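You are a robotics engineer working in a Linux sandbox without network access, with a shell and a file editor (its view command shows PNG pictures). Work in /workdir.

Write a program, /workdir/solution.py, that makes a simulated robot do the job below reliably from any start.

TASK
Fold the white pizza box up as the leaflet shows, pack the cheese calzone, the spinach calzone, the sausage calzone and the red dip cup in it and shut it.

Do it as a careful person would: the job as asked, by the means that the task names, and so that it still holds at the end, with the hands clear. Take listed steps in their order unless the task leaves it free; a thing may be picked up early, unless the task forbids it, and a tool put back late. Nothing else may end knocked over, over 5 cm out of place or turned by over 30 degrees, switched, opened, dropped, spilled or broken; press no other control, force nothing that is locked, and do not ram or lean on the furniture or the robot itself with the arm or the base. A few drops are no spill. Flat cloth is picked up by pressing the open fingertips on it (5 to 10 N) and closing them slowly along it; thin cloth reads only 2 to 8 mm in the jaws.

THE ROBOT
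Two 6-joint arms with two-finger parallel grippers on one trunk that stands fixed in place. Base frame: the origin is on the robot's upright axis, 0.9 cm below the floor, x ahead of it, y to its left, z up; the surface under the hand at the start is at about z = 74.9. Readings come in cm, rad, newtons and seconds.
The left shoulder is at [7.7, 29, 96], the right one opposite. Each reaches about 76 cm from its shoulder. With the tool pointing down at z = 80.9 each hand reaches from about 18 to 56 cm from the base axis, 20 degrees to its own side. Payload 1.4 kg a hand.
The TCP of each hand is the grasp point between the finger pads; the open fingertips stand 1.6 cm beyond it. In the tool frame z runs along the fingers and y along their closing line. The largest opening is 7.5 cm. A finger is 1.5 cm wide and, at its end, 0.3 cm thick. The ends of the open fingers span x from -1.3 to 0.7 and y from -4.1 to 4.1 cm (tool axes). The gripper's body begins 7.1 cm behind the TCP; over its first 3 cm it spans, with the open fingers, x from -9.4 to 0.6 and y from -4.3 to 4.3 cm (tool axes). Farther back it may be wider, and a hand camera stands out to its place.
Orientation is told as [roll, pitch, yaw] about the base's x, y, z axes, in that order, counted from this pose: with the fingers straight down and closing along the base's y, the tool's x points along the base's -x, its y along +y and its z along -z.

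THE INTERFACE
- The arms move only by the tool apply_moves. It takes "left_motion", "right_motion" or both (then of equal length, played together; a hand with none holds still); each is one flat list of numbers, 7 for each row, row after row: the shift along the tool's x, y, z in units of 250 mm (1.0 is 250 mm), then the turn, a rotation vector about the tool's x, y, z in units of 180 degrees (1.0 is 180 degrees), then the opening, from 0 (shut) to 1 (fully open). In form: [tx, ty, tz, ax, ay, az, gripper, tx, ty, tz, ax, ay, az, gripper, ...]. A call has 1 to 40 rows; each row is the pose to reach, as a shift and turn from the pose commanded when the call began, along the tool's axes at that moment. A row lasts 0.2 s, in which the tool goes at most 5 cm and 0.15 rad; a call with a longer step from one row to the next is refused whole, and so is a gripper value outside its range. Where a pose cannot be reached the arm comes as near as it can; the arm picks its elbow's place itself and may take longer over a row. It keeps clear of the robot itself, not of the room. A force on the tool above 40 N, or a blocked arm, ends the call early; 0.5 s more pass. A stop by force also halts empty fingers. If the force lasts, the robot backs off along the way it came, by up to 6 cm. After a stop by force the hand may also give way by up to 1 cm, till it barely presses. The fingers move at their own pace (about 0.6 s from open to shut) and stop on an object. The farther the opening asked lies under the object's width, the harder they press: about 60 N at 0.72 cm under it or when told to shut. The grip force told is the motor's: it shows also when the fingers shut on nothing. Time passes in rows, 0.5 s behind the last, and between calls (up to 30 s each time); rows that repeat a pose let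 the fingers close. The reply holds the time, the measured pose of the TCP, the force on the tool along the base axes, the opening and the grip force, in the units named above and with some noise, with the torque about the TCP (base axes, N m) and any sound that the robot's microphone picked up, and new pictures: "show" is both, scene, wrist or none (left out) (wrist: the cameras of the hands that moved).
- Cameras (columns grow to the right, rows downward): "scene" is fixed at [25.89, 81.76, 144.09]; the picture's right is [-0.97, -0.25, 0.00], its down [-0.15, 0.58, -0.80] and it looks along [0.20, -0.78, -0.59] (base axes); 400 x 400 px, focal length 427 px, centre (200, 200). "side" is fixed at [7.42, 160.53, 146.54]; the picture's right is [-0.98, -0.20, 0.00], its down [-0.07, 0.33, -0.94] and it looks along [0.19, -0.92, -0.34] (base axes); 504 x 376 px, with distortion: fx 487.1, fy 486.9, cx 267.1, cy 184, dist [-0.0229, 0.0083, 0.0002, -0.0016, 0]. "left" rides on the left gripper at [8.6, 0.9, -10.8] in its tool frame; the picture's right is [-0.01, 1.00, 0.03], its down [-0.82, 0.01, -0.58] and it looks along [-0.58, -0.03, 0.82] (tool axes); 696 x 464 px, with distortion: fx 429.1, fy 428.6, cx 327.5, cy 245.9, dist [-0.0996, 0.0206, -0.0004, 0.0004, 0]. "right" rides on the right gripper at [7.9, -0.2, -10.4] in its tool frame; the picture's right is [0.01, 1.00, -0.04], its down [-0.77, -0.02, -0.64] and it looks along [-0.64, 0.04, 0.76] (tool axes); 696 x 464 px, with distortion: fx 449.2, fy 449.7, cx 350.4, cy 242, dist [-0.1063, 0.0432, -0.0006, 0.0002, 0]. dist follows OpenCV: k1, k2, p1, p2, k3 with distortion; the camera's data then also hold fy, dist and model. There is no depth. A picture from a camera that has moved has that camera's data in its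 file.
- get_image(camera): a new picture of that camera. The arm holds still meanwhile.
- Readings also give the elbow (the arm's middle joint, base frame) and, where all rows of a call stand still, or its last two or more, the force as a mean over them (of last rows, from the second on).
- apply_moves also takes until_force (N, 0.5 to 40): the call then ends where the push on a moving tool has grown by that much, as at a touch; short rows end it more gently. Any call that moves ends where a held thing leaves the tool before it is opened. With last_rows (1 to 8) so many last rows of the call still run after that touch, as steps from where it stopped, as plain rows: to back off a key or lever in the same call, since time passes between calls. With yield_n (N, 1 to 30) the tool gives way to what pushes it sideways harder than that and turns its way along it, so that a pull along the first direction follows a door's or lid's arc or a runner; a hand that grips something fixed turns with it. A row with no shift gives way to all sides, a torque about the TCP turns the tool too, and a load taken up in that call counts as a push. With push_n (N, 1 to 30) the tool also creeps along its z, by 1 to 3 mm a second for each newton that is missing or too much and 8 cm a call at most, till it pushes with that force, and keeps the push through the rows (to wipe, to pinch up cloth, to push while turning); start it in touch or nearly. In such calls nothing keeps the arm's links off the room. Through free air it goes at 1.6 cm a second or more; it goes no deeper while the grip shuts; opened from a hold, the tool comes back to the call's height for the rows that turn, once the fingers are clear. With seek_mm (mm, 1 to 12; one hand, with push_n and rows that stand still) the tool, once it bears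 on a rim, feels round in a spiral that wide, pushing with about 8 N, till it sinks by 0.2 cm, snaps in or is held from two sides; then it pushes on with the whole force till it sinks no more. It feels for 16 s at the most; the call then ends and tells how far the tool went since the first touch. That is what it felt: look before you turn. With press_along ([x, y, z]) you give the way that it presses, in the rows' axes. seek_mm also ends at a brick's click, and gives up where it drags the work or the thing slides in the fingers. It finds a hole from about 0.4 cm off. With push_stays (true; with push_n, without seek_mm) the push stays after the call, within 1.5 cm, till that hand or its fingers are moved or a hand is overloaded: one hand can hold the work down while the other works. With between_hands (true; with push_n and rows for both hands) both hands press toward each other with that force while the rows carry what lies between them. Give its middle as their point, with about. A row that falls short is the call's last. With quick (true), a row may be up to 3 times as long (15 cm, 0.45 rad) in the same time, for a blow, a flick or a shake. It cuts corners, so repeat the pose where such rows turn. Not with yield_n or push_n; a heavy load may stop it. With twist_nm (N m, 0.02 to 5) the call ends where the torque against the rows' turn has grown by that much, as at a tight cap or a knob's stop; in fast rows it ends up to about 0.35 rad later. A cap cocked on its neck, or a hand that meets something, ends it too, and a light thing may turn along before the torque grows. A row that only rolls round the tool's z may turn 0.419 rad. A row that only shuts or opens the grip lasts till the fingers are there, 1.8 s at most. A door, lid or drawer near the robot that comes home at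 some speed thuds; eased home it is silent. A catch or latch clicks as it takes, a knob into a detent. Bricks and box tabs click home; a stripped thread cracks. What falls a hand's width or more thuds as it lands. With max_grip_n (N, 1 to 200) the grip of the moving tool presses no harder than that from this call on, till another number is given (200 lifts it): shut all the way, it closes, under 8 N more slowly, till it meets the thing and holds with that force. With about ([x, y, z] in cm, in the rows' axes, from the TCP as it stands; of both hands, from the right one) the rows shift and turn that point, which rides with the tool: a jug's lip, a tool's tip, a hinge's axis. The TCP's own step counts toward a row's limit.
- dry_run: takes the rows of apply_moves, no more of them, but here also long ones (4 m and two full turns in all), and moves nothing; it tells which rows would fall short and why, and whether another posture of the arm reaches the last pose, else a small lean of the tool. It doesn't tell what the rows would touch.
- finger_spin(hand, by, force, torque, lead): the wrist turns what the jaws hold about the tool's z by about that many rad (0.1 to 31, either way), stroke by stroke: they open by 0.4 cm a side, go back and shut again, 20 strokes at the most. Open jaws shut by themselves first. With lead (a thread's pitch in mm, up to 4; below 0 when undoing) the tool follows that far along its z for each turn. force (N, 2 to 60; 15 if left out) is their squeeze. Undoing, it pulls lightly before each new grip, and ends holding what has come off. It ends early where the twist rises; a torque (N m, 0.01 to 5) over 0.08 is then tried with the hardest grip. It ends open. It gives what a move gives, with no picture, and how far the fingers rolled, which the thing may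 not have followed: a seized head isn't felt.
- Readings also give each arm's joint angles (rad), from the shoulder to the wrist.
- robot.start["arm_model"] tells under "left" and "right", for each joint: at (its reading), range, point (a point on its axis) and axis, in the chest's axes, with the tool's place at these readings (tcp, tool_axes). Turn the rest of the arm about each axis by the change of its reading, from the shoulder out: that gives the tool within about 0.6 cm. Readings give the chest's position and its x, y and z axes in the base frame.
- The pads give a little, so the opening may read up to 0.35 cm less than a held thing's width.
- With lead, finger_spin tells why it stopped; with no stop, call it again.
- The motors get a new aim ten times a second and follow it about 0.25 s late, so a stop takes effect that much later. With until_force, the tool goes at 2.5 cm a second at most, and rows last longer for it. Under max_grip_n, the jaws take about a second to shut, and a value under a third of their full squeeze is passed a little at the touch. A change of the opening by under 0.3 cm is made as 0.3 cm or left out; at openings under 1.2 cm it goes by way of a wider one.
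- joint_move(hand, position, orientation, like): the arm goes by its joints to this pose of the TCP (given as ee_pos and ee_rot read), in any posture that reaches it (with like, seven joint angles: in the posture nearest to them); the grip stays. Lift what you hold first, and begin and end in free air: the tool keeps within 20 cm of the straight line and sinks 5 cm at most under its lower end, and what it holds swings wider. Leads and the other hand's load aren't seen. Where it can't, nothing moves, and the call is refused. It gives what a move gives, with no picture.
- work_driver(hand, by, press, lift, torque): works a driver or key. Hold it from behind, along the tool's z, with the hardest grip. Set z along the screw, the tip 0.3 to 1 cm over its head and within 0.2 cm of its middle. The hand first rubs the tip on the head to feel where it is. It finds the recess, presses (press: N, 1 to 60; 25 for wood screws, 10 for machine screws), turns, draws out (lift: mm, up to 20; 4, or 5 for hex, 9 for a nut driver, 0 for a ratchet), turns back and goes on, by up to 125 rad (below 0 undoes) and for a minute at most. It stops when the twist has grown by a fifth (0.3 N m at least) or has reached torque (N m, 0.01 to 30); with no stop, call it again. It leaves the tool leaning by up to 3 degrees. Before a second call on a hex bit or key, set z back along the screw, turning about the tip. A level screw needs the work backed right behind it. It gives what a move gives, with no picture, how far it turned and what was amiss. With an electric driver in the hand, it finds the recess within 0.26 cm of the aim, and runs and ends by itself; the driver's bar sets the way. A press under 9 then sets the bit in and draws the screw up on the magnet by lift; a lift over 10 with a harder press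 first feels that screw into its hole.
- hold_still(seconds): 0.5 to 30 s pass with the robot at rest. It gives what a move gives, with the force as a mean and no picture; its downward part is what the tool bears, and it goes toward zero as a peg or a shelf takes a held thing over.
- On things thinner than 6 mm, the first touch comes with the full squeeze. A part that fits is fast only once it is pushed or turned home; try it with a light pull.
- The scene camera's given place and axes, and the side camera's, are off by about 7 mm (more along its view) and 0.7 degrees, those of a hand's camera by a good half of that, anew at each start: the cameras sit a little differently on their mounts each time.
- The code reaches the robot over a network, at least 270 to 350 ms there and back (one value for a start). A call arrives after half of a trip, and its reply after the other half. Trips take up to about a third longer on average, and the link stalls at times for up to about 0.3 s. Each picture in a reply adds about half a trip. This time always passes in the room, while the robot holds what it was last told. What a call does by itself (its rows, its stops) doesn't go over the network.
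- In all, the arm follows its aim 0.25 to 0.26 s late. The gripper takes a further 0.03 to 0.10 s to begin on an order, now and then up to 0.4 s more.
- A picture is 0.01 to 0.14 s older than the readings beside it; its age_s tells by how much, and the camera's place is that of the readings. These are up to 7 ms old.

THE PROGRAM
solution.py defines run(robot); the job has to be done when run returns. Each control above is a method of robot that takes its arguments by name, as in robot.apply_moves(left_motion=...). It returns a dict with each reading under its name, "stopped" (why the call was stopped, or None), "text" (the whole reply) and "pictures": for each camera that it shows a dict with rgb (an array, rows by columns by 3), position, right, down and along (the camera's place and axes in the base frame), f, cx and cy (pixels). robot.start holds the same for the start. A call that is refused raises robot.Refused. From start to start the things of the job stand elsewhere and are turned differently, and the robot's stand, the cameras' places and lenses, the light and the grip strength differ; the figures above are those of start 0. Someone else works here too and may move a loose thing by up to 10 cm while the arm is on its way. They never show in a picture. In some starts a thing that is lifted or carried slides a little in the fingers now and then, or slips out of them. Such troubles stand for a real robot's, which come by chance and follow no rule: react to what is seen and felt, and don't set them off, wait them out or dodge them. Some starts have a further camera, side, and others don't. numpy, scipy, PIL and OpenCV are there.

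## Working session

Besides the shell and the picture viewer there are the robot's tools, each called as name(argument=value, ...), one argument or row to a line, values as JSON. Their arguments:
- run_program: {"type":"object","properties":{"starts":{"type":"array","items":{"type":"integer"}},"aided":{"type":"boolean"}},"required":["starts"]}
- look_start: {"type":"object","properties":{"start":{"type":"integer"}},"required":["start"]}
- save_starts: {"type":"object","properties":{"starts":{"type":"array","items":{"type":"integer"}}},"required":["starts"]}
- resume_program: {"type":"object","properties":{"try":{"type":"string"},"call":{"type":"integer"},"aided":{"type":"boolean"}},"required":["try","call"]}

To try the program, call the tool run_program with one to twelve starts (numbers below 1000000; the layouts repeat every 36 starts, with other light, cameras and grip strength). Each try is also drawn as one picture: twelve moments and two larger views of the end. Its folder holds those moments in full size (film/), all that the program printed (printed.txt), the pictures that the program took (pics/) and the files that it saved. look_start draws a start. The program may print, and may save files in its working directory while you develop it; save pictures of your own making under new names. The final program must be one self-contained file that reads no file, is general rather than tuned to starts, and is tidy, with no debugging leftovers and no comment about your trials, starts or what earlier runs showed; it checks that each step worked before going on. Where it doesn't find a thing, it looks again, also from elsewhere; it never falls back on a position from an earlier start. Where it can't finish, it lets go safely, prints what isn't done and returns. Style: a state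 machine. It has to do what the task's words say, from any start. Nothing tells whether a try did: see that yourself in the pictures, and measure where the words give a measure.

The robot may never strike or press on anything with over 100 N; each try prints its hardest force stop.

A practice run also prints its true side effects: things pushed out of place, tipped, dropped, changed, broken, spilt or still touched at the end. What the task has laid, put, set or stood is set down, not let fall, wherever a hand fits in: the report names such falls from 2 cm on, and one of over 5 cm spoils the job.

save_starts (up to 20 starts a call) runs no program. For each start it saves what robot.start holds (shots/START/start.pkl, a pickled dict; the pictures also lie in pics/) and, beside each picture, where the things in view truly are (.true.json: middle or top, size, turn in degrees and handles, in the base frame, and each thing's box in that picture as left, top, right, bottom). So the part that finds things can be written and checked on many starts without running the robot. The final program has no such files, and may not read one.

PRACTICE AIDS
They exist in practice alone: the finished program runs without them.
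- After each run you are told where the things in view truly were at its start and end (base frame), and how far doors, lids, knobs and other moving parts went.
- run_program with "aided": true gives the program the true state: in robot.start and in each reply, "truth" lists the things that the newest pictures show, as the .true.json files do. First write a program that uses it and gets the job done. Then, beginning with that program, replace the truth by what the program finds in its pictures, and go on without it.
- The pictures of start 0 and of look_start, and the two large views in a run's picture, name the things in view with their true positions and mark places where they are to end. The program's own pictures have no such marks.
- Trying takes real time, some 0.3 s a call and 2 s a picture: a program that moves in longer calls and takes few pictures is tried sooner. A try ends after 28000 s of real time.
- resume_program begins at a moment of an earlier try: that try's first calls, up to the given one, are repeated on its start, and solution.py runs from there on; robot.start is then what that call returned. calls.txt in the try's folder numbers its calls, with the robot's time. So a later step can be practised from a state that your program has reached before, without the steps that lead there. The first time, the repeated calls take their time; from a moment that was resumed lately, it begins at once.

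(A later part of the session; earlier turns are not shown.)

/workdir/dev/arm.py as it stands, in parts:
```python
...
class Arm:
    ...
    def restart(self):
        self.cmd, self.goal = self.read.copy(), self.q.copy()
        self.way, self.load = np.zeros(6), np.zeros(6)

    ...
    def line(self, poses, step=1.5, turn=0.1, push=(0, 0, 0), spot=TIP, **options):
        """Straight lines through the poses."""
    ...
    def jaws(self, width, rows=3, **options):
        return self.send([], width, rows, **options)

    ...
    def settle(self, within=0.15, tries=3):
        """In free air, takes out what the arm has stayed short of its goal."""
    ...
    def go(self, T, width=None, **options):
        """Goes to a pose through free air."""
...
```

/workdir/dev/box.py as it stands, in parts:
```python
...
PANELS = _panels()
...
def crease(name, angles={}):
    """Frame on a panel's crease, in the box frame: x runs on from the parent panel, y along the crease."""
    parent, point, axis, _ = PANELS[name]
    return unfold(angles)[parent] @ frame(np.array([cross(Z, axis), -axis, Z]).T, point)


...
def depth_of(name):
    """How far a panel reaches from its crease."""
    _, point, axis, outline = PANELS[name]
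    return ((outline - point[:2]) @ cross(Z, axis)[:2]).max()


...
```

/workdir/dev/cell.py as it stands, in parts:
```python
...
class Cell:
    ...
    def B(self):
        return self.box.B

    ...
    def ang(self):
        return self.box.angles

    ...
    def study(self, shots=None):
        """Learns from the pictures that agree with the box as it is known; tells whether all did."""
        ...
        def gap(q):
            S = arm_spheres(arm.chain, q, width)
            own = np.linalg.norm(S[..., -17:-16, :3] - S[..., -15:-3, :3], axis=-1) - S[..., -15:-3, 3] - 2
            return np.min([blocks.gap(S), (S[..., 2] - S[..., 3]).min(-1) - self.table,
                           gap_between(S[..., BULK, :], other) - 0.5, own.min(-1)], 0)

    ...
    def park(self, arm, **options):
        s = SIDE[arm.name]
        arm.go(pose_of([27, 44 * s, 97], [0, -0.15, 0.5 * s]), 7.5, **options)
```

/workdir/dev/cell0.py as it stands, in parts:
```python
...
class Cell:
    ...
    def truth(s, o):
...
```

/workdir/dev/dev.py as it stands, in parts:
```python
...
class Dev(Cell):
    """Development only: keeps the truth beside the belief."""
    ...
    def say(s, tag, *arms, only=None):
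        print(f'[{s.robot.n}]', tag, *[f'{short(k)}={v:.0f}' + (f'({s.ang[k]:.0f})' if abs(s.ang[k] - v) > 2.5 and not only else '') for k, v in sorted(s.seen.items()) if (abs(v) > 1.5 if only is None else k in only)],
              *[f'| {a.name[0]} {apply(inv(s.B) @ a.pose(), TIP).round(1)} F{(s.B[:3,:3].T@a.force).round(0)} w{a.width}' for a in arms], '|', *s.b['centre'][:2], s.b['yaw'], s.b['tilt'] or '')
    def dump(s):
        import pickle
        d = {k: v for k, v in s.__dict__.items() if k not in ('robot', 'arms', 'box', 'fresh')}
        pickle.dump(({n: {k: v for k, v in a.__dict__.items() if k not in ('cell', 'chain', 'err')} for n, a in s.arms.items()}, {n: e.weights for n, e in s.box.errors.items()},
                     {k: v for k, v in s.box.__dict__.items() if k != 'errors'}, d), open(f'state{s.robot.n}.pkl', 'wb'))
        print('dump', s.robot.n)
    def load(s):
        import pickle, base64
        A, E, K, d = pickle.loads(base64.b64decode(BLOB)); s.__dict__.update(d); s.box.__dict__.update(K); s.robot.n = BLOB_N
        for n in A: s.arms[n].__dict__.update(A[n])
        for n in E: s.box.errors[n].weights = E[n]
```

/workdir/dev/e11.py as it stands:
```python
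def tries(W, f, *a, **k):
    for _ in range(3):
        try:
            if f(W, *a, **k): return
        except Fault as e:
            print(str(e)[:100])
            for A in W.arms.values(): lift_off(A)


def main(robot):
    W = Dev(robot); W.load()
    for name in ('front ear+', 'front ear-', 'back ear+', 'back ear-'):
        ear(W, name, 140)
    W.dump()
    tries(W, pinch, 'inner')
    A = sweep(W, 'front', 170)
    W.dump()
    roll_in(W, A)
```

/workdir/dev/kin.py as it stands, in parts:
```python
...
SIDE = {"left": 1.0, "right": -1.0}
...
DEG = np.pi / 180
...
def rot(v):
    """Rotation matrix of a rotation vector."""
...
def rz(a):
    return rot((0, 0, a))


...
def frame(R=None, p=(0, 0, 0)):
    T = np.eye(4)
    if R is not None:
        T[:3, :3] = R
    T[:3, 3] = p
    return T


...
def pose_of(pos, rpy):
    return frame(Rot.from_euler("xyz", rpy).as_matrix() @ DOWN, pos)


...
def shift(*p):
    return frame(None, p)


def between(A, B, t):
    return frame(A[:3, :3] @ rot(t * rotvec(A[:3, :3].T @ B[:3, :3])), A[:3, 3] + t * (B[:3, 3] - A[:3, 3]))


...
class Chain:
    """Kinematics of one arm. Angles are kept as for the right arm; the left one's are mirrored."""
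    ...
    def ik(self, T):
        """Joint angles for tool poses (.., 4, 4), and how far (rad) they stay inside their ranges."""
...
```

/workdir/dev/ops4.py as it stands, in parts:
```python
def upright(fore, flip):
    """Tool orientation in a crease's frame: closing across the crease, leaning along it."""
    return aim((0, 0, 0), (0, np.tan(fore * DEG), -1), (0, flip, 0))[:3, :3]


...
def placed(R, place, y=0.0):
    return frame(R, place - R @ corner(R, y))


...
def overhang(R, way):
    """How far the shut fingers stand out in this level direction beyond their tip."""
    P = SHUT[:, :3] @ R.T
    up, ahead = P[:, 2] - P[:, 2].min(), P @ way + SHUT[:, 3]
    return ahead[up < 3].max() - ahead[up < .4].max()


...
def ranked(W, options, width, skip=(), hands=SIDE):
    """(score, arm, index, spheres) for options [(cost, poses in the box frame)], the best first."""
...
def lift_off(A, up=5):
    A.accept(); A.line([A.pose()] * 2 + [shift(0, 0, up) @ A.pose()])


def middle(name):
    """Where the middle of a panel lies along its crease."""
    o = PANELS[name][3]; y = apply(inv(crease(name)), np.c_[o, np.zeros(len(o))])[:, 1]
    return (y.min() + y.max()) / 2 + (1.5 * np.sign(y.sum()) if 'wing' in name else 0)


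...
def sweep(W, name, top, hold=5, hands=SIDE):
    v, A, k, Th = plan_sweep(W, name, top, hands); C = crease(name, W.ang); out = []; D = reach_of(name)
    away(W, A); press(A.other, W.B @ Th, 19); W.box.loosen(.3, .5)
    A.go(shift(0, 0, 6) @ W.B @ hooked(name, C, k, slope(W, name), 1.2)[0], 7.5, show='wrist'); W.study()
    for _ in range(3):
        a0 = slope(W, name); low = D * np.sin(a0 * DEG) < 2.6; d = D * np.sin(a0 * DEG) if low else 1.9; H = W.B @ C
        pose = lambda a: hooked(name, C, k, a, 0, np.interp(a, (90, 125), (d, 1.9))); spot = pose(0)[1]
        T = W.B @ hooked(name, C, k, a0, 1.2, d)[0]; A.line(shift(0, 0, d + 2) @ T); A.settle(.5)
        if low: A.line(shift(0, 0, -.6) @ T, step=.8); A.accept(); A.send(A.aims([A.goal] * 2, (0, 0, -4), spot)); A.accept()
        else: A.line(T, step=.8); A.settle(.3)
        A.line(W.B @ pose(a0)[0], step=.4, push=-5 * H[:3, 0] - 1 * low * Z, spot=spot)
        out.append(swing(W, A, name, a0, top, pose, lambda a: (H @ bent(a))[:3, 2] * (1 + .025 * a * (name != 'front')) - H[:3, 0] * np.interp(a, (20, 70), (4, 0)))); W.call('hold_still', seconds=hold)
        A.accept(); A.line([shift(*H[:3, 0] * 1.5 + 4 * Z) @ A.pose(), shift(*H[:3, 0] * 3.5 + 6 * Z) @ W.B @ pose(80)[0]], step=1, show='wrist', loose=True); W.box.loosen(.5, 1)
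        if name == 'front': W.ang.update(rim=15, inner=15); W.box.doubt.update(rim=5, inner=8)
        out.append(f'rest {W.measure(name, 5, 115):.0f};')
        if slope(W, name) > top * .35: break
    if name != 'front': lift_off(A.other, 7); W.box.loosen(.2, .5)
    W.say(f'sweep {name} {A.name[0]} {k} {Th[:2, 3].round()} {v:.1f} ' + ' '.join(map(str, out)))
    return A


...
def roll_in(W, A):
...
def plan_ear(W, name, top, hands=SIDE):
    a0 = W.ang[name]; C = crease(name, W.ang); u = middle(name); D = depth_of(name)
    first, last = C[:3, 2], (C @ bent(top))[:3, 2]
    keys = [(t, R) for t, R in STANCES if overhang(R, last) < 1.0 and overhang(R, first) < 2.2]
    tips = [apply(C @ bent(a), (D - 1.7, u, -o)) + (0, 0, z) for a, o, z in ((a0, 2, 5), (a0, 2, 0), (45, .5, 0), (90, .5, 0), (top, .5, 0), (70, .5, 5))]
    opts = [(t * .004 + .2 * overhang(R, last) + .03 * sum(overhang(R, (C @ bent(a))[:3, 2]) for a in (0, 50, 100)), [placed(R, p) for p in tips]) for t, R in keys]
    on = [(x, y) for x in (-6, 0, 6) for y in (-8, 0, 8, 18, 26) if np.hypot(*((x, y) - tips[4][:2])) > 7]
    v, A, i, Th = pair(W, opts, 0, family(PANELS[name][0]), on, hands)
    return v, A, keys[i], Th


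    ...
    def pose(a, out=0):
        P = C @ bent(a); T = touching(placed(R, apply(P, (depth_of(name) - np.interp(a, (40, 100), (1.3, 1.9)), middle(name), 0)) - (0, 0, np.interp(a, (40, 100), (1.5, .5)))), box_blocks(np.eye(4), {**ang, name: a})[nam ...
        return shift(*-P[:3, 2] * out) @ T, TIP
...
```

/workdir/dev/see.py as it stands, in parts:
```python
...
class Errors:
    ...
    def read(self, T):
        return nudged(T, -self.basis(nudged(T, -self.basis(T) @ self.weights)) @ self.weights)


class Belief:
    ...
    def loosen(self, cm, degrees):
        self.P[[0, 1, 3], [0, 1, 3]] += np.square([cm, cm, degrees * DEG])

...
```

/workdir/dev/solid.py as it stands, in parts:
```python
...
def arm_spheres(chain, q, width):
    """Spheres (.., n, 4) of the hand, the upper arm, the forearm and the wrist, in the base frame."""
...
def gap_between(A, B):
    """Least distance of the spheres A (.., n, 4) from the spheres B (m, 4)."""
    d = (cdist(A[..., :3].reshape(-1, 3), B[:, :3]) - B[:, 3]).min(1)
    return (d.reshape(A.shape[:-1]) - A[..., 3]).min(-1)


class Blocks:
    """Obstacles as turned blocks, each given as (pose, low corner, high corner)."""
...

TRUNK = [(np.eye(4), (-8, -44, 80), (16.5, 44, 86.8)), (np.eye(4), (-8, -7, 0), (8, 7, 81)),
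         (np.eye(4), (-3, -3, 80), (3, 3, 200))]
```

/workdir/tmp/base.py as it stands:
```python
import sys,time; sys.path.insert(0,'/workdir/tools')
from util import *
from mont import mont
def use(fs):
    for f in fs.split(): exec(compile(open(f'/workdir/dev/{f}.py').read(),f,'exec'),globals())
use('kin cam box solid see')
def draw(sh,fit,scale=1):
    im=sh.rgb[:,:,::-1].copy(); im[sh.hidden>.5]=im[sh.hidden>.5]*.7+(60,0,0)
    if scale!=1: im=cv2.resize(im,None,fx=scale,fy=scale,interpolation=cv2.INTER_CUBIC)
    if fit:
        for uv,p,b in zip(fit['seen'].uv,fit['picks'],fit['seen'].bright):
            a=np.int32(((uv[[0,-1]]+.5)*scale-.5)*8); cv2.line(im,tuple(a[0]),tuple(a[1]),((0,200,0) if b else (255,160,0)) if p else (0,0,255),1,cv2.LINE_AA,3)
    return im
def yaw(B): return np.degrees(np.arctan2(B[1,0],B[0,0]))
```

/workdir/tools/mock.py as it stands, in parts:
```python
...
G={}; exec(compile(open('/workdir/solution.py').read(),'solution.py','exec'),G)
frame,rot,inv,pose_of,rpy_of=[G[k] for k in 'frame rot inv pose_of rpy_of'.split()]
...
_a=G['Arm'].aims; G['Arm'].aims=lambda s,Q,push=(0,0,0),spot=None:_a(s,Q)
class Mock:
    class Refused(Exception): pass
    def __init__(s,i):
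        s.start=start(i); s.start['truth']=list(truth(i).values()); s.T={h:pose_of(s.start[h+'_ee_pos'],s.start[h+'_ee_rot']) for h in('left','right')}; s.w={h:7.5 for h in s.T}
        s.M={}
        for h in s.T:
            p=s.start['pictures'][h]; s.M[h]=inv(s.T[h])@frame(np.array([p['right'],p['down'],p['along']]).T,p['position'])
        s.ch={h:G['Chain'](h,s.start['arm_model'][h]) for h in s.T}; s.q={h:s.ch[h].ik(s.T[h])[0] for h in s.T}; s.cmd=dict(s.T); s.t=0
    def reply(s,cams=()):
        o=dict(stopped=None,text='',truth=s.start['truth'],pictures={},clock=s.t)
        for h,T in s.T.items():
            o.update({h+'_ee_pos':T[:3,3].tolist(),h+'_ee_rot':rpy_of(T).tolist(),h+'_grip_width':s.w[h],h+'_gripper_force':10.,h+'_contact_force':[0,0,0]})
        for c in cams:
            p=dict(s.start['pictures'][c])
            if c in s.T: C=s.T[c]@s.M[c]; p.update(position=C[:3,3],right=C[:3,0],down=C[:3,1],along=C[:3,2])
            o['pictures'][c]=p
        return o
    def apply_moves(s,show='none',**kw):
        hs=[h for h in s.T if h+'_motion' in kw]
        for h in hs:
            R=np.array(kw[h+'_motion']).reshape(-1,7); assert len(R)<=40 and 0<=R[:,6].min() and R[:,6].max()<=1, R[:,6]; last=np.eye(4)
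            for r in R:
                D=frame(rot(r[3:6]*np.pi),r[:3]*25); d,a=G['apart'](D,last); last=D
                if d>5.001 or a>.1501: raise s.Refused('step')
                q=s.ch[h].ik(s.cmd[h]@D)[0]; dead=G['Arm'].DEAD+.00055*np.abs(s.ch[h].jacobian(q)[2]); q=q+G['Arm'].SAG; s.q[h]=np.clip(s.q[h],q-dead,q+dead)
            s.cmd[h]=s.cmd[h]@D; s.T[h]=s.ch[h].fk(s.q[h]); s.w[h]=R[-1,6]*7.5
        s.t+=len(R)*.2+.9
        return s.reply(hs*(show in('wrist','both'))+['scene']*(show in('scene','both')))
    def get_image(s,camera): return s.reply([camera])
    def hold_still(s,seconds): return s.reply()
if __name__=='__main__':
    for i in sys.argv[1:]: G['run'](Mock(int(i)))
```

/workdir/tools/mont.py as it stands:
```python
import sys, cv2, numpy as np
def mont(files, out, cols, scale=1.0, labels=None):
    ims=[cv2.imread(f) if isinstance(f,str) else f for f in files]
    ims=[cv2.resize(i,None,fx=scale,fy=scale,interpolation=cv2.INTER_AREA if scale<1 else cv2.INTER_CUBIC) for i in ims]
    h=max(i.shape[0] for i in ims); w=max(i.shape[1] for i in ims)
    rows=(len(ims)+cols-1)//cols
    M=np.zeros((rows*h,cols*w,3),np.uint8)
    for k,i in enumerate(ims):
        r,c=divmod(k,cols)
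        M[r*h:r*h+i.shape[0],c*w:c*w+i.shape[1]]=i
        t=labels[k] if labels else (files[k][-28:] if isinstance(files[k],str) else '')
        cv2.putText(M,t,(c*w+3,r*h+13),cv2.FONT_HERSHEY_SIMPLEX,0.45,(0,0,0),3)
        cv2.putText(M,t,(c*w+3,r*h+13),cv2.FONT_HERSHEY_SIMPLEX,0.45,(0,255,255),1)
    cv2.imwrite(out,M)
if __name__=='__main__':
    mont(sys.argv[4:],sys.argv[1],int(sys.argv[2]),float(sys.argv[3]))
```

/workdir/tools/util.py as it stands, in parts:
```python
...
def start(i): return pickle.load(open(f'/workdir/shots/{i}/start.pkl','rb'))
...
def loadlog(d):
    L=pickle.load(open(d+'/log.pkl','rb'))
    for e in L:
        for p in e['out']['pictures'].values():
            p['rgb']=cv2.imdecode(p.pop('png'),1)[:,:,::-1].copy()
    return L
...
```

```bash
cd /workdir && cat > tmp/j4.py <<'E'
exec(open('/workdir/tmp/base.py').read())
import re
for d in sorted(glob.glob('/workdir/runs/0[2-9]*')):
    try: L=pickle.load(open(d+'/log.pkl','rb'))
    except: continue
    ch={h:Chain(h,start(0)['arm_model'][h]) for h in SIDE}; rd=lambda o,h:pose_of(o[h+'_ee_pos'],o[h+'_ee_rot']); cmd={h:rd(L[0]['out'],h) for h in SIDE}
    for e in L[1:]:
        o=e['out']
        for h in SIDE:
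            if h+'_motion' in e['kw'] and e['call']=='apply_moves':
                R=np.reshape(e['kw'][h+'_motion'],(-1,7)); T=np.array([cmd[h]@frame(rot(r[3:6]*np.pi),r[:3]*25) for r in R]); cmd[h]=T[-1]
                if 'would meet' in o['text']:
                    S=arm_spheres(ch[h],ch[h].ik(T)[0],o[h+'_grip_width']); g='left' if h=='right' else 'right'; O=arm_spheres(ch[g],ch[g].ik(rd(o,g))[0],o[g+'_grip_width'])
                    print(d[-11:],e['n'],len(R),re.findall(r'row \d+: [^)]*',o['text']),Blocks(TRUNK).gap(S)[-4:].round(1),gap_between(S,O)[-4:].round(1),np.argmin([Blocks(TRUNK).gap(s[None]) for s in S[-1]])-len(S[-1]))
        if o.get('stopped') or 'out of reach' in o['text']: cmd={h:rd(o,h) for h in SIDE}
print(o['text'].split('out of reach')[0][-100:], o['text'].split('chest axes')[1])
E
python3 tmp/j4.py
```

```text
/022_start0 91 6 ["row 3: the arm would meet the robot's body; short by 2.7 cm and 0.07 rad"] [-0.5 -0.7  0.9  0.9] [17.5 19.3 21.2 21.2] -17
025_start17 113 4 ["row 3: the arm would meet the robot's body; short by 0.7 cm and 0.017 rad"] [2.  1.1 0.5 0.5] [34.6 35.7 36.6 36.6] -46
025_start17 115 3 ["row 1: the arm would meet the robot's body; short by 2.6 cm and 0.017 rad"] [3.9 3.9 3.9] [32.5 32.  32. ] -46
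036_start18 37 9 ['row 7: the arm would meet the other arm; short by 1.0 cm and 0.0 rad'] [8.2 8.2 8.3 8.3] [3.9 4.  3.9 3.9] -15
037_start18 38 2 ['row 1: the arm would meet the other arm; short by 0.6 cm and 0.0 rad'] [7.6 7.6] [-0.9 -0.9] -15
040_start18 95 12 ["row 11: the arm would meet the robot's body; short by 0.7 cm and 0.035 rad"] [5.3 3.7 2.  2. ] [25.8 24.5 23.5 23.5] -34
angles: [-0.356, -0.007, 0.0, 2.559, 0.752, 1.585, 1.29]
left_elbow: [7.71, 30.61, 122.4]
left hand  : [[1.0, 0.0, 0.0003], [0.0, 1.0, -0.0001], [-0.0003, 0.0001, 1.0]]
```

```bash
cd /workdir && python3 - <<'E'
import pickle
L=pickle.load(open('runs/040_start18/log.pkl','rb')); t=L[-1]['out']['text']; i=t.index('out of reach'); print(t[i-20:i+260]); print(L[-1]['out']['stopped'], [k for k in L[-1]['out'] if not k.startswith(('left_','right_'))])
L=pickle.load(open('runs/025_start17/log.pkl','rb'))
for e in L[111:118]: print(e['n'],e['out']['left_ee_pos'],[round(x*25,1) for x in e['kw'].get('left_motion',[])[-7:-4]], 'reach' in e['out']['text'])
E
```

```text
1, 122.4]
left hand out of reach, approached as far as the arm can: row 11 (row 11: the arm would meet the robot's body; short by 0.7 cm and 0.035 rad)
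right_ee_pos: [43.8, -7.45, 76.05]
right_ee_rot: [0.049, -0.028, -0.765]
right_contact_force: [2.2, 1.5, 21.0]
right_ft_torque: 
None ['stopped', 'text', 'clock', 'left hand out of reach, approached as far as the arm can', "left joints allow a turn about the tool's z of", 'chest position', 'chest axes', 'truth', 'pictures']
111 [26.88, 6.13, 79.49] [1.7, -0.8, 0.1] False
112 [26.5, 6.54, 76.47] [3.2, -0.5, 3.8] False
113 [26.25, 7.18, 76.01] [7.2, -2.7, -0.3] True
114 [26.25, 7.18, 76.01] [0.0, 0.0, 0.0] False
115 [26.25, 7.19, 76.01] [-2.2, 0.3, -3.4] True
```

```bash
cd /workdir && python3 - <<'E'
s=open('dev/solid.py').read()
s=s.replace("(-8, -44, 80), (16.5, 44, 86.8)","(-8, -45, 79), (18, 45, 88.3)")
open('dev/solid.py','w').write(s)
s=open('dev/ops4.py').read()
s=s.replace("((a0, 2, 5), (a0, 2, 0), (45, .5, 0)","((a0, 2.5, 5), (a0, 2.5, -1), (45, .5, -1)")
open('dev/ops4.py','w').write(s)
E
./mk kin cam box solid see arm cell dev blob ops4 e11
```

```text
(no output)
```

resume_program(
  try="039_start18",
  call=90,
  aided=true,
)

```text
start 18: the program ran to its end; ended at 251 s after 5 calls; force stops 0; side effects: calzone box lid is still touched; picture: runs/041_start18/film.png
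truly, at the start (base frame, cm): white pizza box middle [39.9, 17.2, 74.6], turned 179.0 degrees; cheese calzone middle [41.4, 52.7, 75.5], turned -9.0 degrees; white pizza box inside top [39.9, 17.0, 74.7], turned 179.0 degrees; spinach calzone middle [53.3, 48.8, 75.5], turned 56.0 degrees; sausage calzone middle [35.0, -42.9, 75.5], turned 136.0 degrees; red dip cup middle [29.2, -29.8, 75.7], turned 164.0 degrees; white pizza box right front ear middle [27.4, 30.8, 74.6], turned to -0.0 degrees (shut 90.0, open 0.0); white pizza box right side middle [27.1, 17.5, 74.6], turned to 0.0 degrees (shut 90.0, open 0.0); white pizza box front wall middle [40.2, 30.5, 74.6], turned to -0.0 degrees (shut 90.0, open 0.0); white pizza box wall top middle [40.3, 33.5, 74.6], turned to -0.0 degrees (shut 90.0, open 0.0); white pizza box inner wall middle [40.4, 36.4, 74.6], turned to 0.0 degrees (shut 90.0, open 0.0); white pizza box lid flap middle [39.0, -21.3, 74.6], turned to 0.0 degrees (shut 90.0, open 0.0); white pizza box right back ear middle [26.8, 4.3, 74.6], turned to 0.0 degrees (shut 90.0, open 0.0); white pizza box left front ear middle [53.0, 30.1, 74.6], turned to -0.0 degrees (shut 90.0, open 0.0); white pizza box back wall middle [39.6, 3.9, 74.6], turned to -0.0 degrees (shut 90.0, open 0.0); white pizza box left side middle [52.7, 16.9, 74.6], turned to 0.0 degrees (shut 90.0, open 0.0)
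truly, at the end (base frame, cm): white pizza box middle [37.5, 17.5, 74.6], turned -178.0 degrees; cheese calzone middle [41.4, 52.7, 75.5], turned -9.0 degrees; white pizza box inside top [37.5, 17.3, 74.7], turned -178.0 degrees; spinach calzone middle [53.3, 48.8, 75.5], turned 56.0 degrees; sausage calzone middle [35.0, -42.9, 75.5], turned 136.0 degrees; red dip cup middle [29.2, -29.8, 75.7], turned 164.0 degrees; white pizza box lid middle [38.3, -8.6, 74.6], turned to 0.0 degrees (shut 90.0, open 0.0); white pizza box left lid wing middle [50.1, -8.6, 74.6], turned to 0.0 degrees (shut 90.0, open 0.0); white pizza box right front ear middle [26.4, 30.4, 77.2], turned to -0.8 degrees (shut 90.0, open 0.0); white pizza box left back ear middle [48.5, 4.6, 77.2], turned to -0.8 degrees (shut 90.0, open 0.0); white pizza box lid flap middle [38.7, -20.9, 74.6], turned to 0.0 degrees (shut 90.0, open 0.0); white pizza box back wall middle [37.9, 4.2, 74.6], turned to -0.0 degrees (shut 90.0, open 0.0); white pizza box right side middle [26.8, 17.2, 77.2], turned to 79.8 degrees (shut 90.0, open 0.0); white pizza box front wall middle [37.0, 30.8, 74.6], turned to 0.0 degrees (shut 90.0, open 0.0); white pizza box wall top middle [36.9, 33.8, 74.6], turned to -0.0 degrees (shut 90.0, open 0.0); white pizza box right lid wing middle [26.5, -9.3, 74.6], turned to 0.0 degrees (shut 90.0, open 0.0)
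truly, parts that move: white pizza box right front ear turns from 90 (shut) to 0 (open) degrees: -0 at the start, -0.8 to -0 on the way, -0.8 at the end; white pizza box right side turns from 90 (shut) to 0 (open) degrees: 0 at the start, 0 to 79.8 on the way, 79.8 at the end; white pizza box front wall turns from 90 (shut) to 0 (open) degrees: -0 at the start, -0 to -0 on the way, 0 at the end; white pizza box wall top turns from 90 (shut) to 0 (open) degrees: -0 at the start, -0 to -0 on the way, -0 at the end; white pizza box inner wall turns from 90 (shut) to 0 (open) degrees: 0 at the start, 0 to 0 on the way, 0 at the end; white pizza box lid flap turns from 90 (shut) to 0 (open) degrees: 0 at the start, 0 to 0 on the way, 0 at the end; white pizza box right back ear turns from 90 (shut) to 0 (open) degrees: 0 at the start, -0.8 to 0 on the way, -0.8 at the end; white pizza box left front ear turns from 90 (shut) to 0 (open) degrees: -0 at the start, -0.8 to -0 on the way, -0.8 at the end
    ear(W, name, 140)
  File "solution.py", line 1293, in ear
    A.go(W.B @ shift(*C[:3, 1] * np.sign(C[2, 1]) * 5) @ T, 0, show='wrist'); W.study(); A.line(W.B @ T, step=1); A.settle(.2)
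  File "solution.py", line 855, in go
    return self.send(self.aims(Q), width, **options)
  File "solution.py", line 811, in send
    raise Fault(f"{self.name} arm: " + (reply["stopped"] or reply["text"].split("out of reach")[1][:150]))
<run_path>.Fault: left arm: , approached as far as the arm can: row 11 (row 11: the arm would meet the robot's body; short by 0.7 cm and 0.035 rad)
right_ee_pos: [43.81, -7.58, 7
calls 95 cpu 0.3
```

```bash
cd /workdir && python3 - <<'E'
s=open('dev/ops4.py').read()
s=s.replace("ahead[up < 3].max()","ahead[up < 4].max()").replace("overhang(R, last) < 1.0 and overhang(R, first) < 2.2","overhang(R, last) < 1.5 and overhang(R, first) < 2.2")
s=s.replace("[placed(R, p) for p in tips]) for t, R in keys]","[placed(R, p - first * overhang(R, first) * (k < 2)) for k, p in enumerate(tips)]) for t, R in keys]")
open('dev/ops4.py','w').write(s)
E
./mk kin cam box solid see arm cell dev blob ops4 e11
```

```text
(no output)
```

resume_program(
  try="039_start18",
  call=90,
  aided=true,
)

```text
start 18: the program ran to its end; ended at 237 s after 0 calls; force stops 0; side effects: none; picture: runs/042_start18/film.png
truly, at the start (base frame, cm): white pizza box middle [39.9, 17.2, 74.6], turned 179.0 degrees; cheese calzone middle [41.4, 52.7, 75.5], turned -9.0 degrees; white pizza box inside top [39.9, 17.0, 74.7], turned 179.0 degrees; spinach calzone middle [53.3, 48.8, 75.5], turned 56.0 degrees; sausage calzone middle [35.0, -42.9, 75.5], turned 136.0 degrees; red dip cup middle [29.2, -29.8, 75.7], turned 164.0 degrees; white pizza box right front ear middle [27.4, 30.8, 74.6], turned to -0.0 degrees (shut 90.0, open 0.0); white pizza box right side middle [27.1, 17.5, 74.6], turned to 0.0 degrees (shut 90.0, open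 0.0); white pizza box front wall middle [40.2, 30.5, 74.6], turned to -0.0 degrees (shut 90.0, open 0.0); white pizza box wall top middle [40.3, 33.5, 74.6], turned to -0.0 degrees (shut 90.0, open 0.0); white pizza box inner wall middle [40.4, 36.4, 74.6], turned to 0.0 degrees (shut 90.0, open 0.0); white pizza box lid flap middle [39.0, -21.3, 74.6], turned to 0.0 degrees (shut 90.0, open 0.0); white pizza box right back ear middle [26.8, 4.3, 74.6], turned to 0.0 degrees (shut 90.0, open 0.0); white pizza box left front ear middle [53.0, 30.1, 74.6], turned to -0.0 degrees (shut 90.0, open 0.0); white pizza box back wall middle [39.6, 3.9, 74.6], turned to -0.0 degrees (shut 90.0, open 0.0); white pizza box left side middle [52.7, 16.9, 74.6], turned to 0.0 degrees (shut 90.0, open 0.0)
truly, at the end (base frame, cm): white pizza box middle [37.5, 17.5, 74.6], turned -178.0 degrees; cheese calzone middle [41.4, 52.7, 75.5], turned -9.0 degrees; white pizza box inside top [37.5, 17.3, 74.7], turned -178.0 degrees; spinach calzone middle [53.3, 48.8, 75.5], turned 56.0 degrees; sausage calzone middle [35.0, -42.9, 75.5], turned 136.0 degrees; red dip cup middle [29.2, -29.8, 75.7], turned 164.0 degrees; white pizza box right side middle [26.8, 17.2, 77.2], turned to 79.8 degrees (shut 90.0, open 0.0); white pizza box left side middle [48.1, 17.9, 77.2], turned to 80.3 degrees (shut 90.0, open 0.0); white pizza box right back ear middle [27.2, 3.9, 77.2], turned to -0.8 degrees (shut 90.0, open 0.0); white pizza box back wall middle [37.9, 4.2, 74.6], turned to 0.0 degrees (shut 90.0, open 0.0); white pizza box left back ear middle [48.5, 4.6, 77.2], turned to -0.8 degrees (shut 90.0, open 0.0); white pizza box left front ear middle [47.7, 31.1, 77.2], turned to -0.8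 degrees (shut 90.0, open 0.0); white pizza box right front ear middle [26.4, 30.4, 77.2], turned to -0.8 degrees (shut 90.0, open 0.0); white pizza box front wall middle [37.0, 30.8, 74.6], turned to 0.0 degrees (shut 90.0, open 0.0); white pizza box wall top middle [36.9, 33.8, 74.6], turned to -0.0 degrees (shut 90.0, open 0.0); white pizza box right lid wing middle [26.5, -9.3, 74.6], turned to 0.0 degrees (shut 90.0, open 0.0)
truly, parts that move: white pizza box right front ear turns from 90 (shut) to 0 (open) degrees: -0 at the start, -0.8 to -0 on the way, -0.8 at the end; white pizza box right side turns from 90 (shut) to 0 (open) degrees: 0 at the start, 0 to 79.8 on the way, 79.8 at the end; white pizza box front wall turns from 90 (shut) to 0 (open) degrees: -0 at the start, -0 to -0 on the way, 0 at the end; white pizza box wall top turns from 90 (shut) to 0 (open) degrees: -0 at the start, -0 to -0 on the way, -0 at the end; white pizza box inner wall turns from 90 (shut) to 0 (open) degrees: 0 at the start, 0 to 0 on the way, 0 at the end; white pizza box lid flap turns from 90 (shut) to 0 (open) degrees: 0 at the start, 0 to 0 on the way, 0 at the end; white pizza box right back ear turns from 90 (shut) to 0 (open) degrees: 0 at the start, -0.8 to 0 on the way, -0.8 at the end; white pizza box left front ear turns from 90 (shut) to 0 (open) degrees: -0 at the start, -0.8 to -0 on the way, -0.8 at the end
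  File "solution.py", line 1312, in main
    ear(W, name, 140)
  File "solution.py", line 1288, in ear
    v, A, (t, R), Th = plan_ear(W, name, top, hands); a0 = W.ang[name]; ang = dict(W.ang); C = crease(name, ang)
  File "solution.py", line 1283, in plan_ear
    v, A, i, Th = pair(W, opts, 0, family(PANELS[name][0]), on, hands)
  File "solution.py", line 1121, in pair
    if not best[0]: raise Fault('no pair')
<run_path>.Fault: no pair
calls 90 cpu 0.1
```

```bash
cd /workdir && cat >> dev/ops4.py <<'E'


def gripped(W, name, fore, flip, u):
    U = upright(fore, flip)
    return crease(name, W.ang) @ placed(U, np.array([-.34 * (name == 'front'), u + middle(name), depth_of(name) - 2.8]))


def move_box(W, Bt):
    walls = [n for n in ('side+', 'side-') if W.ang[n] > 55] + ['front'] * int(W.ang['inner'] > 80); M = inv(W.B) @ Bt
    keys = list(itertools.product(walls, range(-40, 41, 10), (1, -1), (0, -3, 3)))
    opts = [(abs(k[1]) * .005 + abs(k[3]) * .02, [shift(0, 0, z) @ between(np.eye(4), M, t) @ gripped(W, *k) for t, z in ((0, 6), (0, 0), (.5, 0), (1, 0), (1, 6))]) for k in keys]
    v, A, i, _ = ranked(W, opts, 4, PANELS)[0]; T = gripped(W, *keys[i]); W.park(A.other)
    A.go(W.B @ shift(0, 0, 6) @ T, 5, show='wrist'); W.study(); A.line(W.B @ T, step=1); A.settle(.4); A.jaws(0); w = A.width
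    A.line([shift(0, 0, .7) @ between(W.B, Bt, t) @ T for t in np.linspace(0, 1, 6)] + [Bt @ T], step=1, turn=.04)
    W.box.B = Bt; W.box.loosen(1.5, 4); A.jaws(4); A.line(shift(0, 0, 7) @ A.pose(), show='both'); W.study()
    W.say(f'move {A.name[0]} {keys[i]} {v:.1f} w{w} {W.B[:2, 3].round(1)}')
E
python3 - <<'E'
s=open('/workdir/dev/e11.py').read()
s=s.replace("W.load()\n","W.load()\n    move_box(W, frame(rz(177 * DEG), (41.5, 15, W.B[2, 3])))\n")
open('/workdir/dev/e11.py','w').write(s)
s=open('/workdir/tools/mock.py').read()
s=s.replace("""        s.start=start(i); s.start['truth']=list(truth(i).values()); s.T=""","""        if ':' in i:
            import glob; r,n=i.split(':'); s.start=dict([e for e in loadlog(glob.glob(f'/workdir/runs/{r}*')[0]) if e['n']==int(n)][-1]['out']); o=start(18); s.start['pictures']=o['pictures']
        else: o=s.start=start(int(i)); s.start['truth']=list(truth(int(i)).values())
        s.T=""").replace("s.M[h]=inv(s.T[h])@","s.M[h]=inv(pose_of(o[h+'_ee_pos'],o[h+'_ee_rot']))@").replace("Mock(int(i))","Mock(i)")
open('/workdir/tools/mock.py','w').write(s)
E
./mk kin cam box solid see arm cell dev blob ops4 e11; python3 tools/mock.py 039:90 | cut -c1-150
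```

```text
Traceback (most recent call last):
  File "/workdir/tools/mock.py", line 48, in <module>
    for i in sys.argv[1:]: G['run'](Mock(i))
                                    ~~~~^^^
  File "/workdir/tools/mock.py", line 24, in __init__
    s.ch={h:G['Chain'](h,s.start['arm_model'][h]) for h in s.T}; s.q={h:s.ch[h].ik(s.T[h])[0] for h in s.T}; s.cmd=dict(s.T); s.t=0
                         ~~~~~~~^^^^^^^^^^^^^
KeyError: 'arm_model'
```

```bash
cd /workdir && sed -i "s/s.start\['pictures'\]=o\['pictures'\]/s.start['pictures']=o['pictures']; s.start['arm_model']=o['arm_model']/" tools/mock.py && python3 - <<'E'
s=open('/workdir/tools/mock.py').read()
s=s.replace("class Mock:","_l=G['Dev'].load\ndef _load(W):\n    _l(W)\n    for A in W.arms.values(): A.restart()\nG['Dev'].load=_load\nclass Mock:")
open('/workdir/tools/mock.py','w').write(s)
E
python3 tools/mock.py 039:90 | cut -c1-110
```

```text
[97] move l ('side+', 0, -1, 0) 1.0 w0.0 [41.5 15. ] side+=80 side-=80(75) | 37.5 17.5 -178.0 
[112] ear front ear+ l 0 1.0  18:-1,80 46:-1,80 74:-1,80 101:-1,80 129:-1,80 144:-1,80 x0.0 side 79.8 side+=80
[128] ear front ear- l 15 0.9  18:-1,80 46:-1,80 74:-1,80 102:-1,80 131:-1,80 144:-1,80 x0.0 side 80.3 side+=8
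[143] ear back ear+ l 0 0.9  18:-1,80 46:-1,80 74:-1,80 102:-1,80 130:-1,80 144:-1,80 x0.0 side 79.8 side+=80 
[158] ear back ear- r 30 0.8  18:-1,80 46:-1,80 74:-1,80 102:-1,80 130:-1,80 144:-1,80 x0.0 side 80.3 side+=80
dump 158
[168] pinch inner l (-30, 1, 0, 46) 0.2 i[-1.7  0.  -0.2] w4.970000000000001 g10 o-0.7 4.65 peak 0.0 side+=80 
[187] sweep front l (-10, 1, 0, -20, -20) [ 0. 19.] 0.9  42:0,-0,0 62:0,-0,0 82:0,-0,0 102:0,-0,0 122:0,-0,0 1
dump 187
[194] roll (-20, 1, 0, 18) 0.9 110:0,-0,0 130:0,-0,0 150:0,-0,0 170:0,-0,0 189:0,-0,0 x0.0 front=0 fe+=-1 fe-=
[195] step front=0 fe+=-1 fe-=-1 rim=-0 side+=80 side-=80 | l [-0.4 -8.6  4.9] F[0. 0. 0.] w4.676932336027286 
[196] step front=0 fe+=-1 fe-=-1 rim=-0 side+=80 side-=80 | l [-0.4 -9.2  2.6] F[0. 0. 0.] w3.3295240147226437
[197] step front=0 fe+=-1 fe-=-1 rim=-0 side+=80 side-=80 | l [ -0.3 -10.    1.8] F[0. 0. 0.] w1.5606311217747
[198] down front=0 fe+=-1 fe-=-1 rim=-0 side+=80 side-=80 | l [ -0.5 -10.    1.1] F[0. 0. 0.] w1.5606311217747
[199] sq 10.0 front=0 fe+=-1 fe-=-1 rim=-0 side+=80 side-=80 | l [ -0.5 -10.    1.1] F[0. 0. 0.] w1.25 | 37.5 
[200] sq 10.0 front=0 fe+=-1 fe-=-1 rim=-0 side+=80 side-=80 | l [ -0.5 -10.    1.1] F[0. 0. 0.] w0.9 | 37.5 1
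[201] sq 10.0 front=0 fe+=-1 fe-=-1 rim=-0 side+=80 side-=80 | l [ -0.5 -10.    1.1] F[0. 0. 0.] w0.5 | 37.5 1
[202] open front=0 fe+=-1 fe-=-1 rim=-0 side+=80 side-=80 | l [ -0.5 -10.    1.1] F[0. 0. 0.] w3.0 | 37.5 17.5
[204] up front=0 fe+=-1 fe-=-1 rim=-0 side+=80 side-=80 | l [ -0.5 -10.    9.1] F[0. 0. 0.] w3.0 | 37.5 17.5 -
calls 204 cpu 3.4
```

resume_program(
  try="039_start18",
  call=90,
  aided=true,
)

```text
start 18: the program ran to its end; ended at 437 s after 79 calls; force stops 0; side effects: none; picture: runs/043_start18/film.png
truly, at the start (base frame, cm): white pizza box middle [39.9, 17.2, 74.6], turned 179.0 degrees; cheese calzone middle [41.4, 52.7, 75.5], turned -9.0 degrees; white pizza box inside top [39.9, 17.0, 74.7], turned 179.0 degrees; spinach calzone middle [53.3, 48.8, 75.5], turned 56.0 degrees; sausage calzone middle [35.0, -42.9, 75.5], turned 136.0 degrees; red dip cup middle [29.2, -29.8, 75.7], turned 164.0 degrees; white pizza box right front ear middle [27.4, 30.8, 74.6], turned to -0.0 degrees (shut 90.0, open 0.0); white pizza box right side middle [27.1, 17.5, 74.6], turned to 0.0 degrees (shut 90.0, open 0.0); white pizza box front wall middle [40.2, 30.5, 74.6], turned to -0.0 degrees (shut 90.0, open 0.0); white pizza box wall top middle [40.3, 33.5, 74.6], turned to -0.0 degrees (shut 90.0, open 0.0); white pizza box inner wall middle [40.4, 36.4, 74.6], turned to 0.0 degrees (shut 90.0, open 0.0); white pizza box lid flap middle [39.0, -21.3, 74.6], turned to 0.0 degrees (shut 90.0, open 0.0); white pizza box right back ear middle [26.8, 4.3, 74.6], turned to 0.0 degrees (shut 90.0, open 0.0); white pizza box left front ear middle [53.0, 30.1, 74.6], turned to -0.0 degrees (shut 90.0, open 0.0); white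 pizza box back wall middle [39.6, 3.9, 74.6], turned to -0.0 degrees (shut 90.0, open 0.0); white pizza box left side middle [52.7, 16.9, 74.6], turned to 0.0 degrees (shut 90.0, open 0.0)
truly, at the end (base frame, cm): white pizza box middle [42.3, 15.2, 74.6], turned 177.0 degrees; cheese calzone middle [41.4, 52.7, 75.5], turned -9.0 degrees; white pizza box inside top [42.3, 15.0, 74.7], turned 177.0 degrees; spinach calzone middle [53.3, 48.8, 75.5], turned 56.0 degrees; sausage calzone middle [35.0, -42.9, 75.5], turned 136.0 degrees; red dip cup middle [29.2, -29.8, 75.7], turned 164.0 degrees; white pizza box left back ear middle [50.0, 4.4, 78.1], turned to 89.5 degrees (shut 90.0, open 0.0); white pizza box right front ear middle [34.7, 26.3, 78.0], turned to 83.7 degrees (shut 90.0, open 0.0); white pizza box left side middle [53.4, 14.6, 77.1], turned to 70.7 degrees (shut 90.0, open 0.0); white pizza box left front ear middle [51.2, 25.3, 78.0], turned to 84.0 degrees (shut 90.0, open 0.0); white pizza box front wall middle [43.1, 28.5, 74.6], turned to 0.0 degrees (shut 90.0, open 0.0); white pizza box right side middle [31.4, 15.8, 77.1], turned to 71.4 degrees (shut 90.0, open 0.0); white pizza box wall top middle [43.3, 31.5, 74.6], turned to 0.2 degrees (shut 90.0, open 0.0); white pizza box back wall middle [41.6, 1.9, 74.6], turned to 0.0 degrees (shut 90.0, open 0.0); white pizza box right back ear middle [33.5, 5.1, 78.0], turned to 84.8 degrees (shut 90.0, open 0.0); white pizza box inner wall middle [43.4, 34.4, 74.6], turned to 0.1 degrees (shut 90.0, open 0.0)
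truly, parts that move: white pizza box right front ear turns from 90 (shut) to 0 (open) degrees: -0 at the start, -0.8 to 143.2 on the way, 83.7 at the end; white pizza box right side turns from 90 (shut) to 0 (open) degrees: 0 at the start, 0 to 94.7 on the way, 71.4 at the end; white pizza box front wall turns from 90 (shut) to 0 (open) degrees: -0 at the start, -2 to -0 on the way, 0 at the end; white pizza box wall top turns from 90 (shut) to 0 (open) degrees: -0 at the start, -0 to 0.2 on the way, 0.2 at the end; white pizza box inner wall turns from 90 (shut) to 0 (open) degrees: 0 at the start, 0 to 0.1 on the way, 0.1 at the end; white pizza box lid flap turns from 90 (shut) to 0 (open) degrees: 0 at the start, 0 to 0 on the way, 0 at the end; white pizza box right back ear turns from 90 (shut) to 0 (open) degrees: 0 at the start, -0.8 to 145.8 on the way, 84.8 at the end; white pizza box left front ear turns from 90 (shut) to 0 (open) degrees: -0 at the start, -0.8 to 144.5 on the way, 84 at the end
[97] move l ('side+', 0, -1, 0) 1.0 w0.21 [41.4 15. ] side+=80 side-=80 | 42.3 15.2 177.0 
[113] ear front ear+ l 0 0.9  9:10,87 30:21,94 52:43,95 78:73,92 105:105,87 133:132,80 145:143,80 x0.0 side 79.8 fe+=84(81) side+=74(77) | 42.3 15.2 177.0 
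[131] ear front ear- l 15 0.9  17:12,80 42:37,83 67:63,83 91:89,78 118:118,77 142:144,72 x0.0 side 72.2 fe-=84 side-=71(74) | 42.3 15.2 177.0 
[147] ear back ear+ l 0 0.9  7:12,92 33:38,92 63:66,92 91:99,88 119:124,85 146:146,81 x0.0 side 80.6 be+=85(88) fe+=84(81) side+=71 side-=71 | 42.3 15.2 177.0 
[164] ear back ear- r 42 0.3  16:7,78 38:26,87 62:60,85 89:100,78 120:129,72 146:153,71 x0.0 side 71.0 be+=85(88) be-=90 fe+=84 fe-=84 side+=71 side-=71 | 42.3 15.2 177.0 
dump 164
no pinch
no pinch
no pinch
  File "solution.py", line 1331, in main
    tries(W, pinch, 'inner')
  File "solution.py", line 1322, in tries
    for A in W.arms.values(): lift_off(A)
  File "solution.py", line 1135, in lift_off
    A.accept(); A.line([A.pose()] * 2 + [shift(0, 0, up) @ A.pose()])
  File "solution.py", line 825, in line
    raise Fault(f"{self.name} arm: the way is out of its range {Q[room.argmin()].round(2)}")
<run_path>.Fault: right arm: the way is out of its range [ 0.6   1.02  0.24  1.25 -0.56 -0.75]
calls 169 cpu 4.2
```

```bash
cd /workdir && cat > dev/e12.py <<'E'
def main(robot):
    W = Dev(robot); W.load()
    for name, top in (('wing+', 125), ('wing-', 125), ('flap', 140), ('front', 170)):
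        try: A = sweep(W, name, top)
        except Fault as e:
            print(name, str(e)[:100])
            for A in W.arms.values(): lift_off(A)
        W.dump()
    if W.ang['front'] > 30: roll_in(W, A)
E
sed -i 's/W.measure(name, 5, 115)/W.measure(name, 0, 115)/' dev/ops4.py; ./blob 043 164; ./mk kin cam box solid see arm cell dev blob ops4 e12; python3 tools/mock.py 043:164 | cut -c1-90 | head -8
```

```text
[182] sweep wing+ l (30, -1, 3, -3, -5) [-6. 31.] 0.7  20:0 40:0 61:0 81:0 101:0 122:0 x0.
dump 182
[201] sweep wing- r (20, -1, 0, -3, -5) [ 6. 26.] 0.7  20:0 40:0 60:0 80:0 100:0 117:0 131
dump 201
[220] sweep flap r (0, -1, 0, -20, -20) [-0. 18.] 0.9  20:0 40:0 60:0 80:0 100:0 120:0 140
dump 220
[240] sweep front l (0, 1, 0, -10, -10) [ 0. 18.] 1.0  20:0,0,0 40:0,0,0 60:0,0,0 80:0,0,0
dump 240
```

resume_program(
  try="043_start18",
  call=164,
  aided=true,
)

```text
start 18: the program ran to its end; ended at 818 s after 173 calls; force stops 0; side effects: calzone box lid is still touched; picture: runs/044_start18/film.png
truly, at the start (base frame, cm): white pizza box middle [39.9, 17.2, 74.6], turned 179.0 degrees; cheese calzone middle [41.4, 52.7, 75.5], turned -9.0 degrees; white pizza box inside top [39.9, 17.0, 74.7], turned 179.0 degrees; spinach calzone middle [53.3, 48.8, 75.5], turned 56.0 degrees; sausage calzone middle [35.0, -42.9, 75.5], turned 136.0 degrees; red dip cup middle [29.2, -29.8, 75.7], turned 164.0 degrees; white pizza box right front ear middle [27.4, 30.8, 74.6], turned to -0.0 degrees (shut 90.0, open 0.0); white pizza box right side middle [27.1, 17.5, 74.6], turned to 0.0 degrees (shut 90.0, open 0.0); white pizza box front wall middle [40.2, 30.5, 74.6], turned to -0.0 degrees (shut 90.0, open 0.0);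 white pizza box wall top middle [40.3, 33.5, 74.6], turned to -0.0 degrees (shut 90.0, open 0.0); white pizza box inner wall middle [40.4, 36.4, 74.6], turned to 0.0 degrees (shut 90.0, open 0.0); white pizza box lid flap middle [39.0, -21.3, 74.6], turned to 0.0 degrees (shut 90.0, open 0.0); white pizza box right back ear middle [26.8, 4.3, 74.6], turned to 0.0 degrees (shut 90.0, open 0.0); white pizza box left front ear middle [53.0, 30.1, 74.6], turned to -0.0 degrees (shut 90.0, open 0.0); white pizza box back wall middle [39.6, 3.9, 74.6], turned to -0.0 degrees (shut 90.0, open 0.0); white pizza box left side middle [52.7, 16.9, 74.6], turned to 0.0 degrees (shut 90.0, open 0.0)
truly, at the end (base frame, cm): white pizza box middle [42.5, 14.9, 77.0], turned 177.0 degrees; cheese calzone middle [41.4, 52.7, 75.5], turned -9.0 degrees; white pizza box inside top [42.5, 14.7, 77.2], turned 177.0 degrees; spinach calzone middle [53.3, 48.8, 75.5], turned 56.0 degrees; sausage calzone middle [35.0, -42.9, 75.5], turned 136.0 degrees; red dip cup middle [29.2, -29.8, 75.7], turned 164.0 degrees; white pizza box wall top middle [43.0, 25.3, 84.2], turned to 107.3 degrees (shut 90.0, open 0.0); white pizza box inner wall middle [42.9, 22.4, 83.8], turned to -7.1 degrees (shut 90.0, open 0.0); white pizza box front wall middle [43.1, 25.5, 81.7], turned to 76.8 degrees (shut 90.0, open 0.0); white pizza box back wall middle [41.7, 1.8, 74.8], turned to 5.4 degrees (shut 90.0, open 0.0); white pizza box lid middle [41.0, -11.0, 74.6], turned to 5.3 degrees (shut 90.0, open 0.0); white pizza box left front ear middle [52.8, 21.5, 81.5], turned to 147.3 degrees (shut 90.0, open 0.0); white pizza box right back ear middle [33.1, 4.3, 78.7], turned to 84.6 degrees (shut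 90.0, open 0.0); white pizza box right front ear middle [32.9, 22.6, 81.5], turned to 147.2 degrees (shut 90.0, open 0.0); white pizza box left back ear middle [50.6, 3.6, 78.7], turned to 89.2 degrees (shut 90.0, open 0.0); white pizza box right lid wing middle [29.2, -10.7, 74.6], turned to 0.8 degrees (shut 90.0, open 0.0)
truly, parts that move: white pizza box right front ear turns from 90 (shut) to 0 (open) degrees: -0 at the start, -0.8 to 171.9 on the way, 147.2 at the end; white pizza box right side turns from 90 (shut) to 0 (open) degrees: 0 at the start, 0 to 94.7 on the way, 60.4 at the end; white pizza box front wall turns from 90 (shut) to 0 (open) degrees: -0 at the start, -2 to 117.8 on the way, 76.8 at the end; white pizza box wall top turns from 90 (shut) to 0 (open) degrees: -0 at the start, -1.3 to 151.8 on the way, 107.3 at the end; white pizza box inner wall turns from 90 (shut) to 0 (open) degrees: 0 at the start, -31.7 to 11.7 on the way, -7.1 at the end; white pizza box lid flap turns from 90 (shut) to 0 (open) degrees: 0 at the start, 0 to 11.1 on the way, 0.1 at the end; white pizza box right back ear turns from 90 (shut) to 0 (open) degrees: 0 at the start, -0.8 to 145.8 on the way, 84.6 at the end; white pizza box left front ear turns from 90 (shut) to 0 (open) degrees: -0 at the start, -0.8 to 171.9 on the way, 147.3 at the end
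[202] sweep wing+ l (30, -1, 3, -3, -5) [-6. 31.] 0.7  13:4 74:1 103:1 132:1 x0.0 rest -2;  12:5 66:1 94:1 118:1 133:1 x0.0 rest 0;  18:2 77:1 104:1 132:1 x0.0 rest 0; be+=85(88) be-=90 side+=72 side-=71 | 42.4 15.2 177.0 
dump 202
[240] sweep wing- r (30, -1, -3, -10, 0) [ 7. 30.] 0.8  23:1 69:1 105:1 132:1 x0.0 rest 0;  12:10 26:0 71:0 109:0 132:0 x0.0 rest -3;  17:1 61:1 98:1 133:1 x0.0 rest -1; be+=85(88) be-=90 side+=72 side-=71 | 42.4 15.1 177.0 
dump 240
[277] sweep flap r (0, -1, 0, -20, -20) [-0. 18.] 0.9  31:1 70:1 98:1 118:1 147:1 x0.0 rest 14;  54:1 95:1 135:1 148:1 x0.0 rest 15;  27:11 76:0 114:0 148:0 x0.0 rest 15; be+=85(88) be-=89 fe-=84 side+=72 side-=71 | 42.5 15.1 177.0 
dump 277
[317] sweep front l (0, 1, 0, -10, -10) [ 0. 18.] 1.0  17:1,0,0 33:4,2,2 47:11,9,8 63:20,12,11 86:3,-1,-1 110:3,-1,-1 133:3,-1,-1 157:3,-1,-1 176:3,-1,-1 x0.0 rest -3;  31:8,1,1 46:14,6,5 62:19,10,9 76:30,12,11 88:41,13,12 103:59,10,9 117:75,7,6 134:92,6,5 141:97,10,7 144:98,12,9 149:101,13,10 157:104,13,10 162:105,12,10 166:107,12,9 x5.2 rest 59; be+=85(88) be-=89 front=63(59) fe+=88(84) | 42.5 15.1 177.0 
dump 317
[327] roll (-10, 1, 0, 18) 0.9 112:80,2,2 130:98,4,3 142:107,9,6 153:108,11,8 161:110,16,11 173:112,30,11 182:114,40,11 x1.8 front=114 fe+=152 fe-=152 inner=11 rim=40 | l [  0.3 -10.1   4.7] F[ 2. -1. 10.] w7.5 | 42.5 15.1 177.0 
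[328] step front=115 fe+=154 fe-=154 inner=9 rim=40 | l [ 0.1 -8.7  5.3] F[-3. -3.  4.] w4.65 | 42.5 15.1 177.0 
[329] step front=118 fe+=162 fe-=162 inner=9 rim=82 | l [ 0.1 -7.9  3.7] F[ 2.  0. 11.] w3.38 | 42.5 15.1 177.0 
[330] step front=113 fe+=172 fe-=172 inner=-7 rim=123 | l [ 0.1 -8.4  3.6] F[ 6.  1. 20.] w1.79 | 42.5 15.1 177.0 
[331] down front=113 fe+=172 fe-=172 inner=-7 rim=123 | l [ 0.1 -8.3  3.5] F[ 5.  0. 23.] w1.77 | 42.5 15.1 177.0 
[332] sq 31.8 front=112 fe+=172 fe-=172 inner=-10 rim=127 | l [ 0.1 -8.4  3.5] F[ 5. -1. 23.] w1.73 | 42.5 15.1 177.0 
[333] sq 49.8 front=109 fe+=172 fe-=172 inner=-29 rim=149 | l [ 0.1 -8.7  3.6] F[ 5. -1. 24.] w1.38 | 42.5 15.1 177.0 
[334] sq 48.3 front=109 fe+=172 fe-=172 inner=-32 rim=152 | l [ 0.1 -8.7  3.6] F[ 6. -1. 23.] w1.33 | 42.5 15.1 177.0 
[335] open front=99 fe+=170 fe-=170 inner=-4 rim=140 | l [-0.4 -8.9  2.1] F[-1. -0. 12.] w2.94 | 42.5 15.1 177.0 
[337] up front=76 fe+=148 fe-=148 inner=-7 rim=110 | l [-0.6 -9.1  9.9] F[-1. -0. -3.] w2.85 | 42.5 14.9 177.0 11
calls 337 cpu 9.8
```

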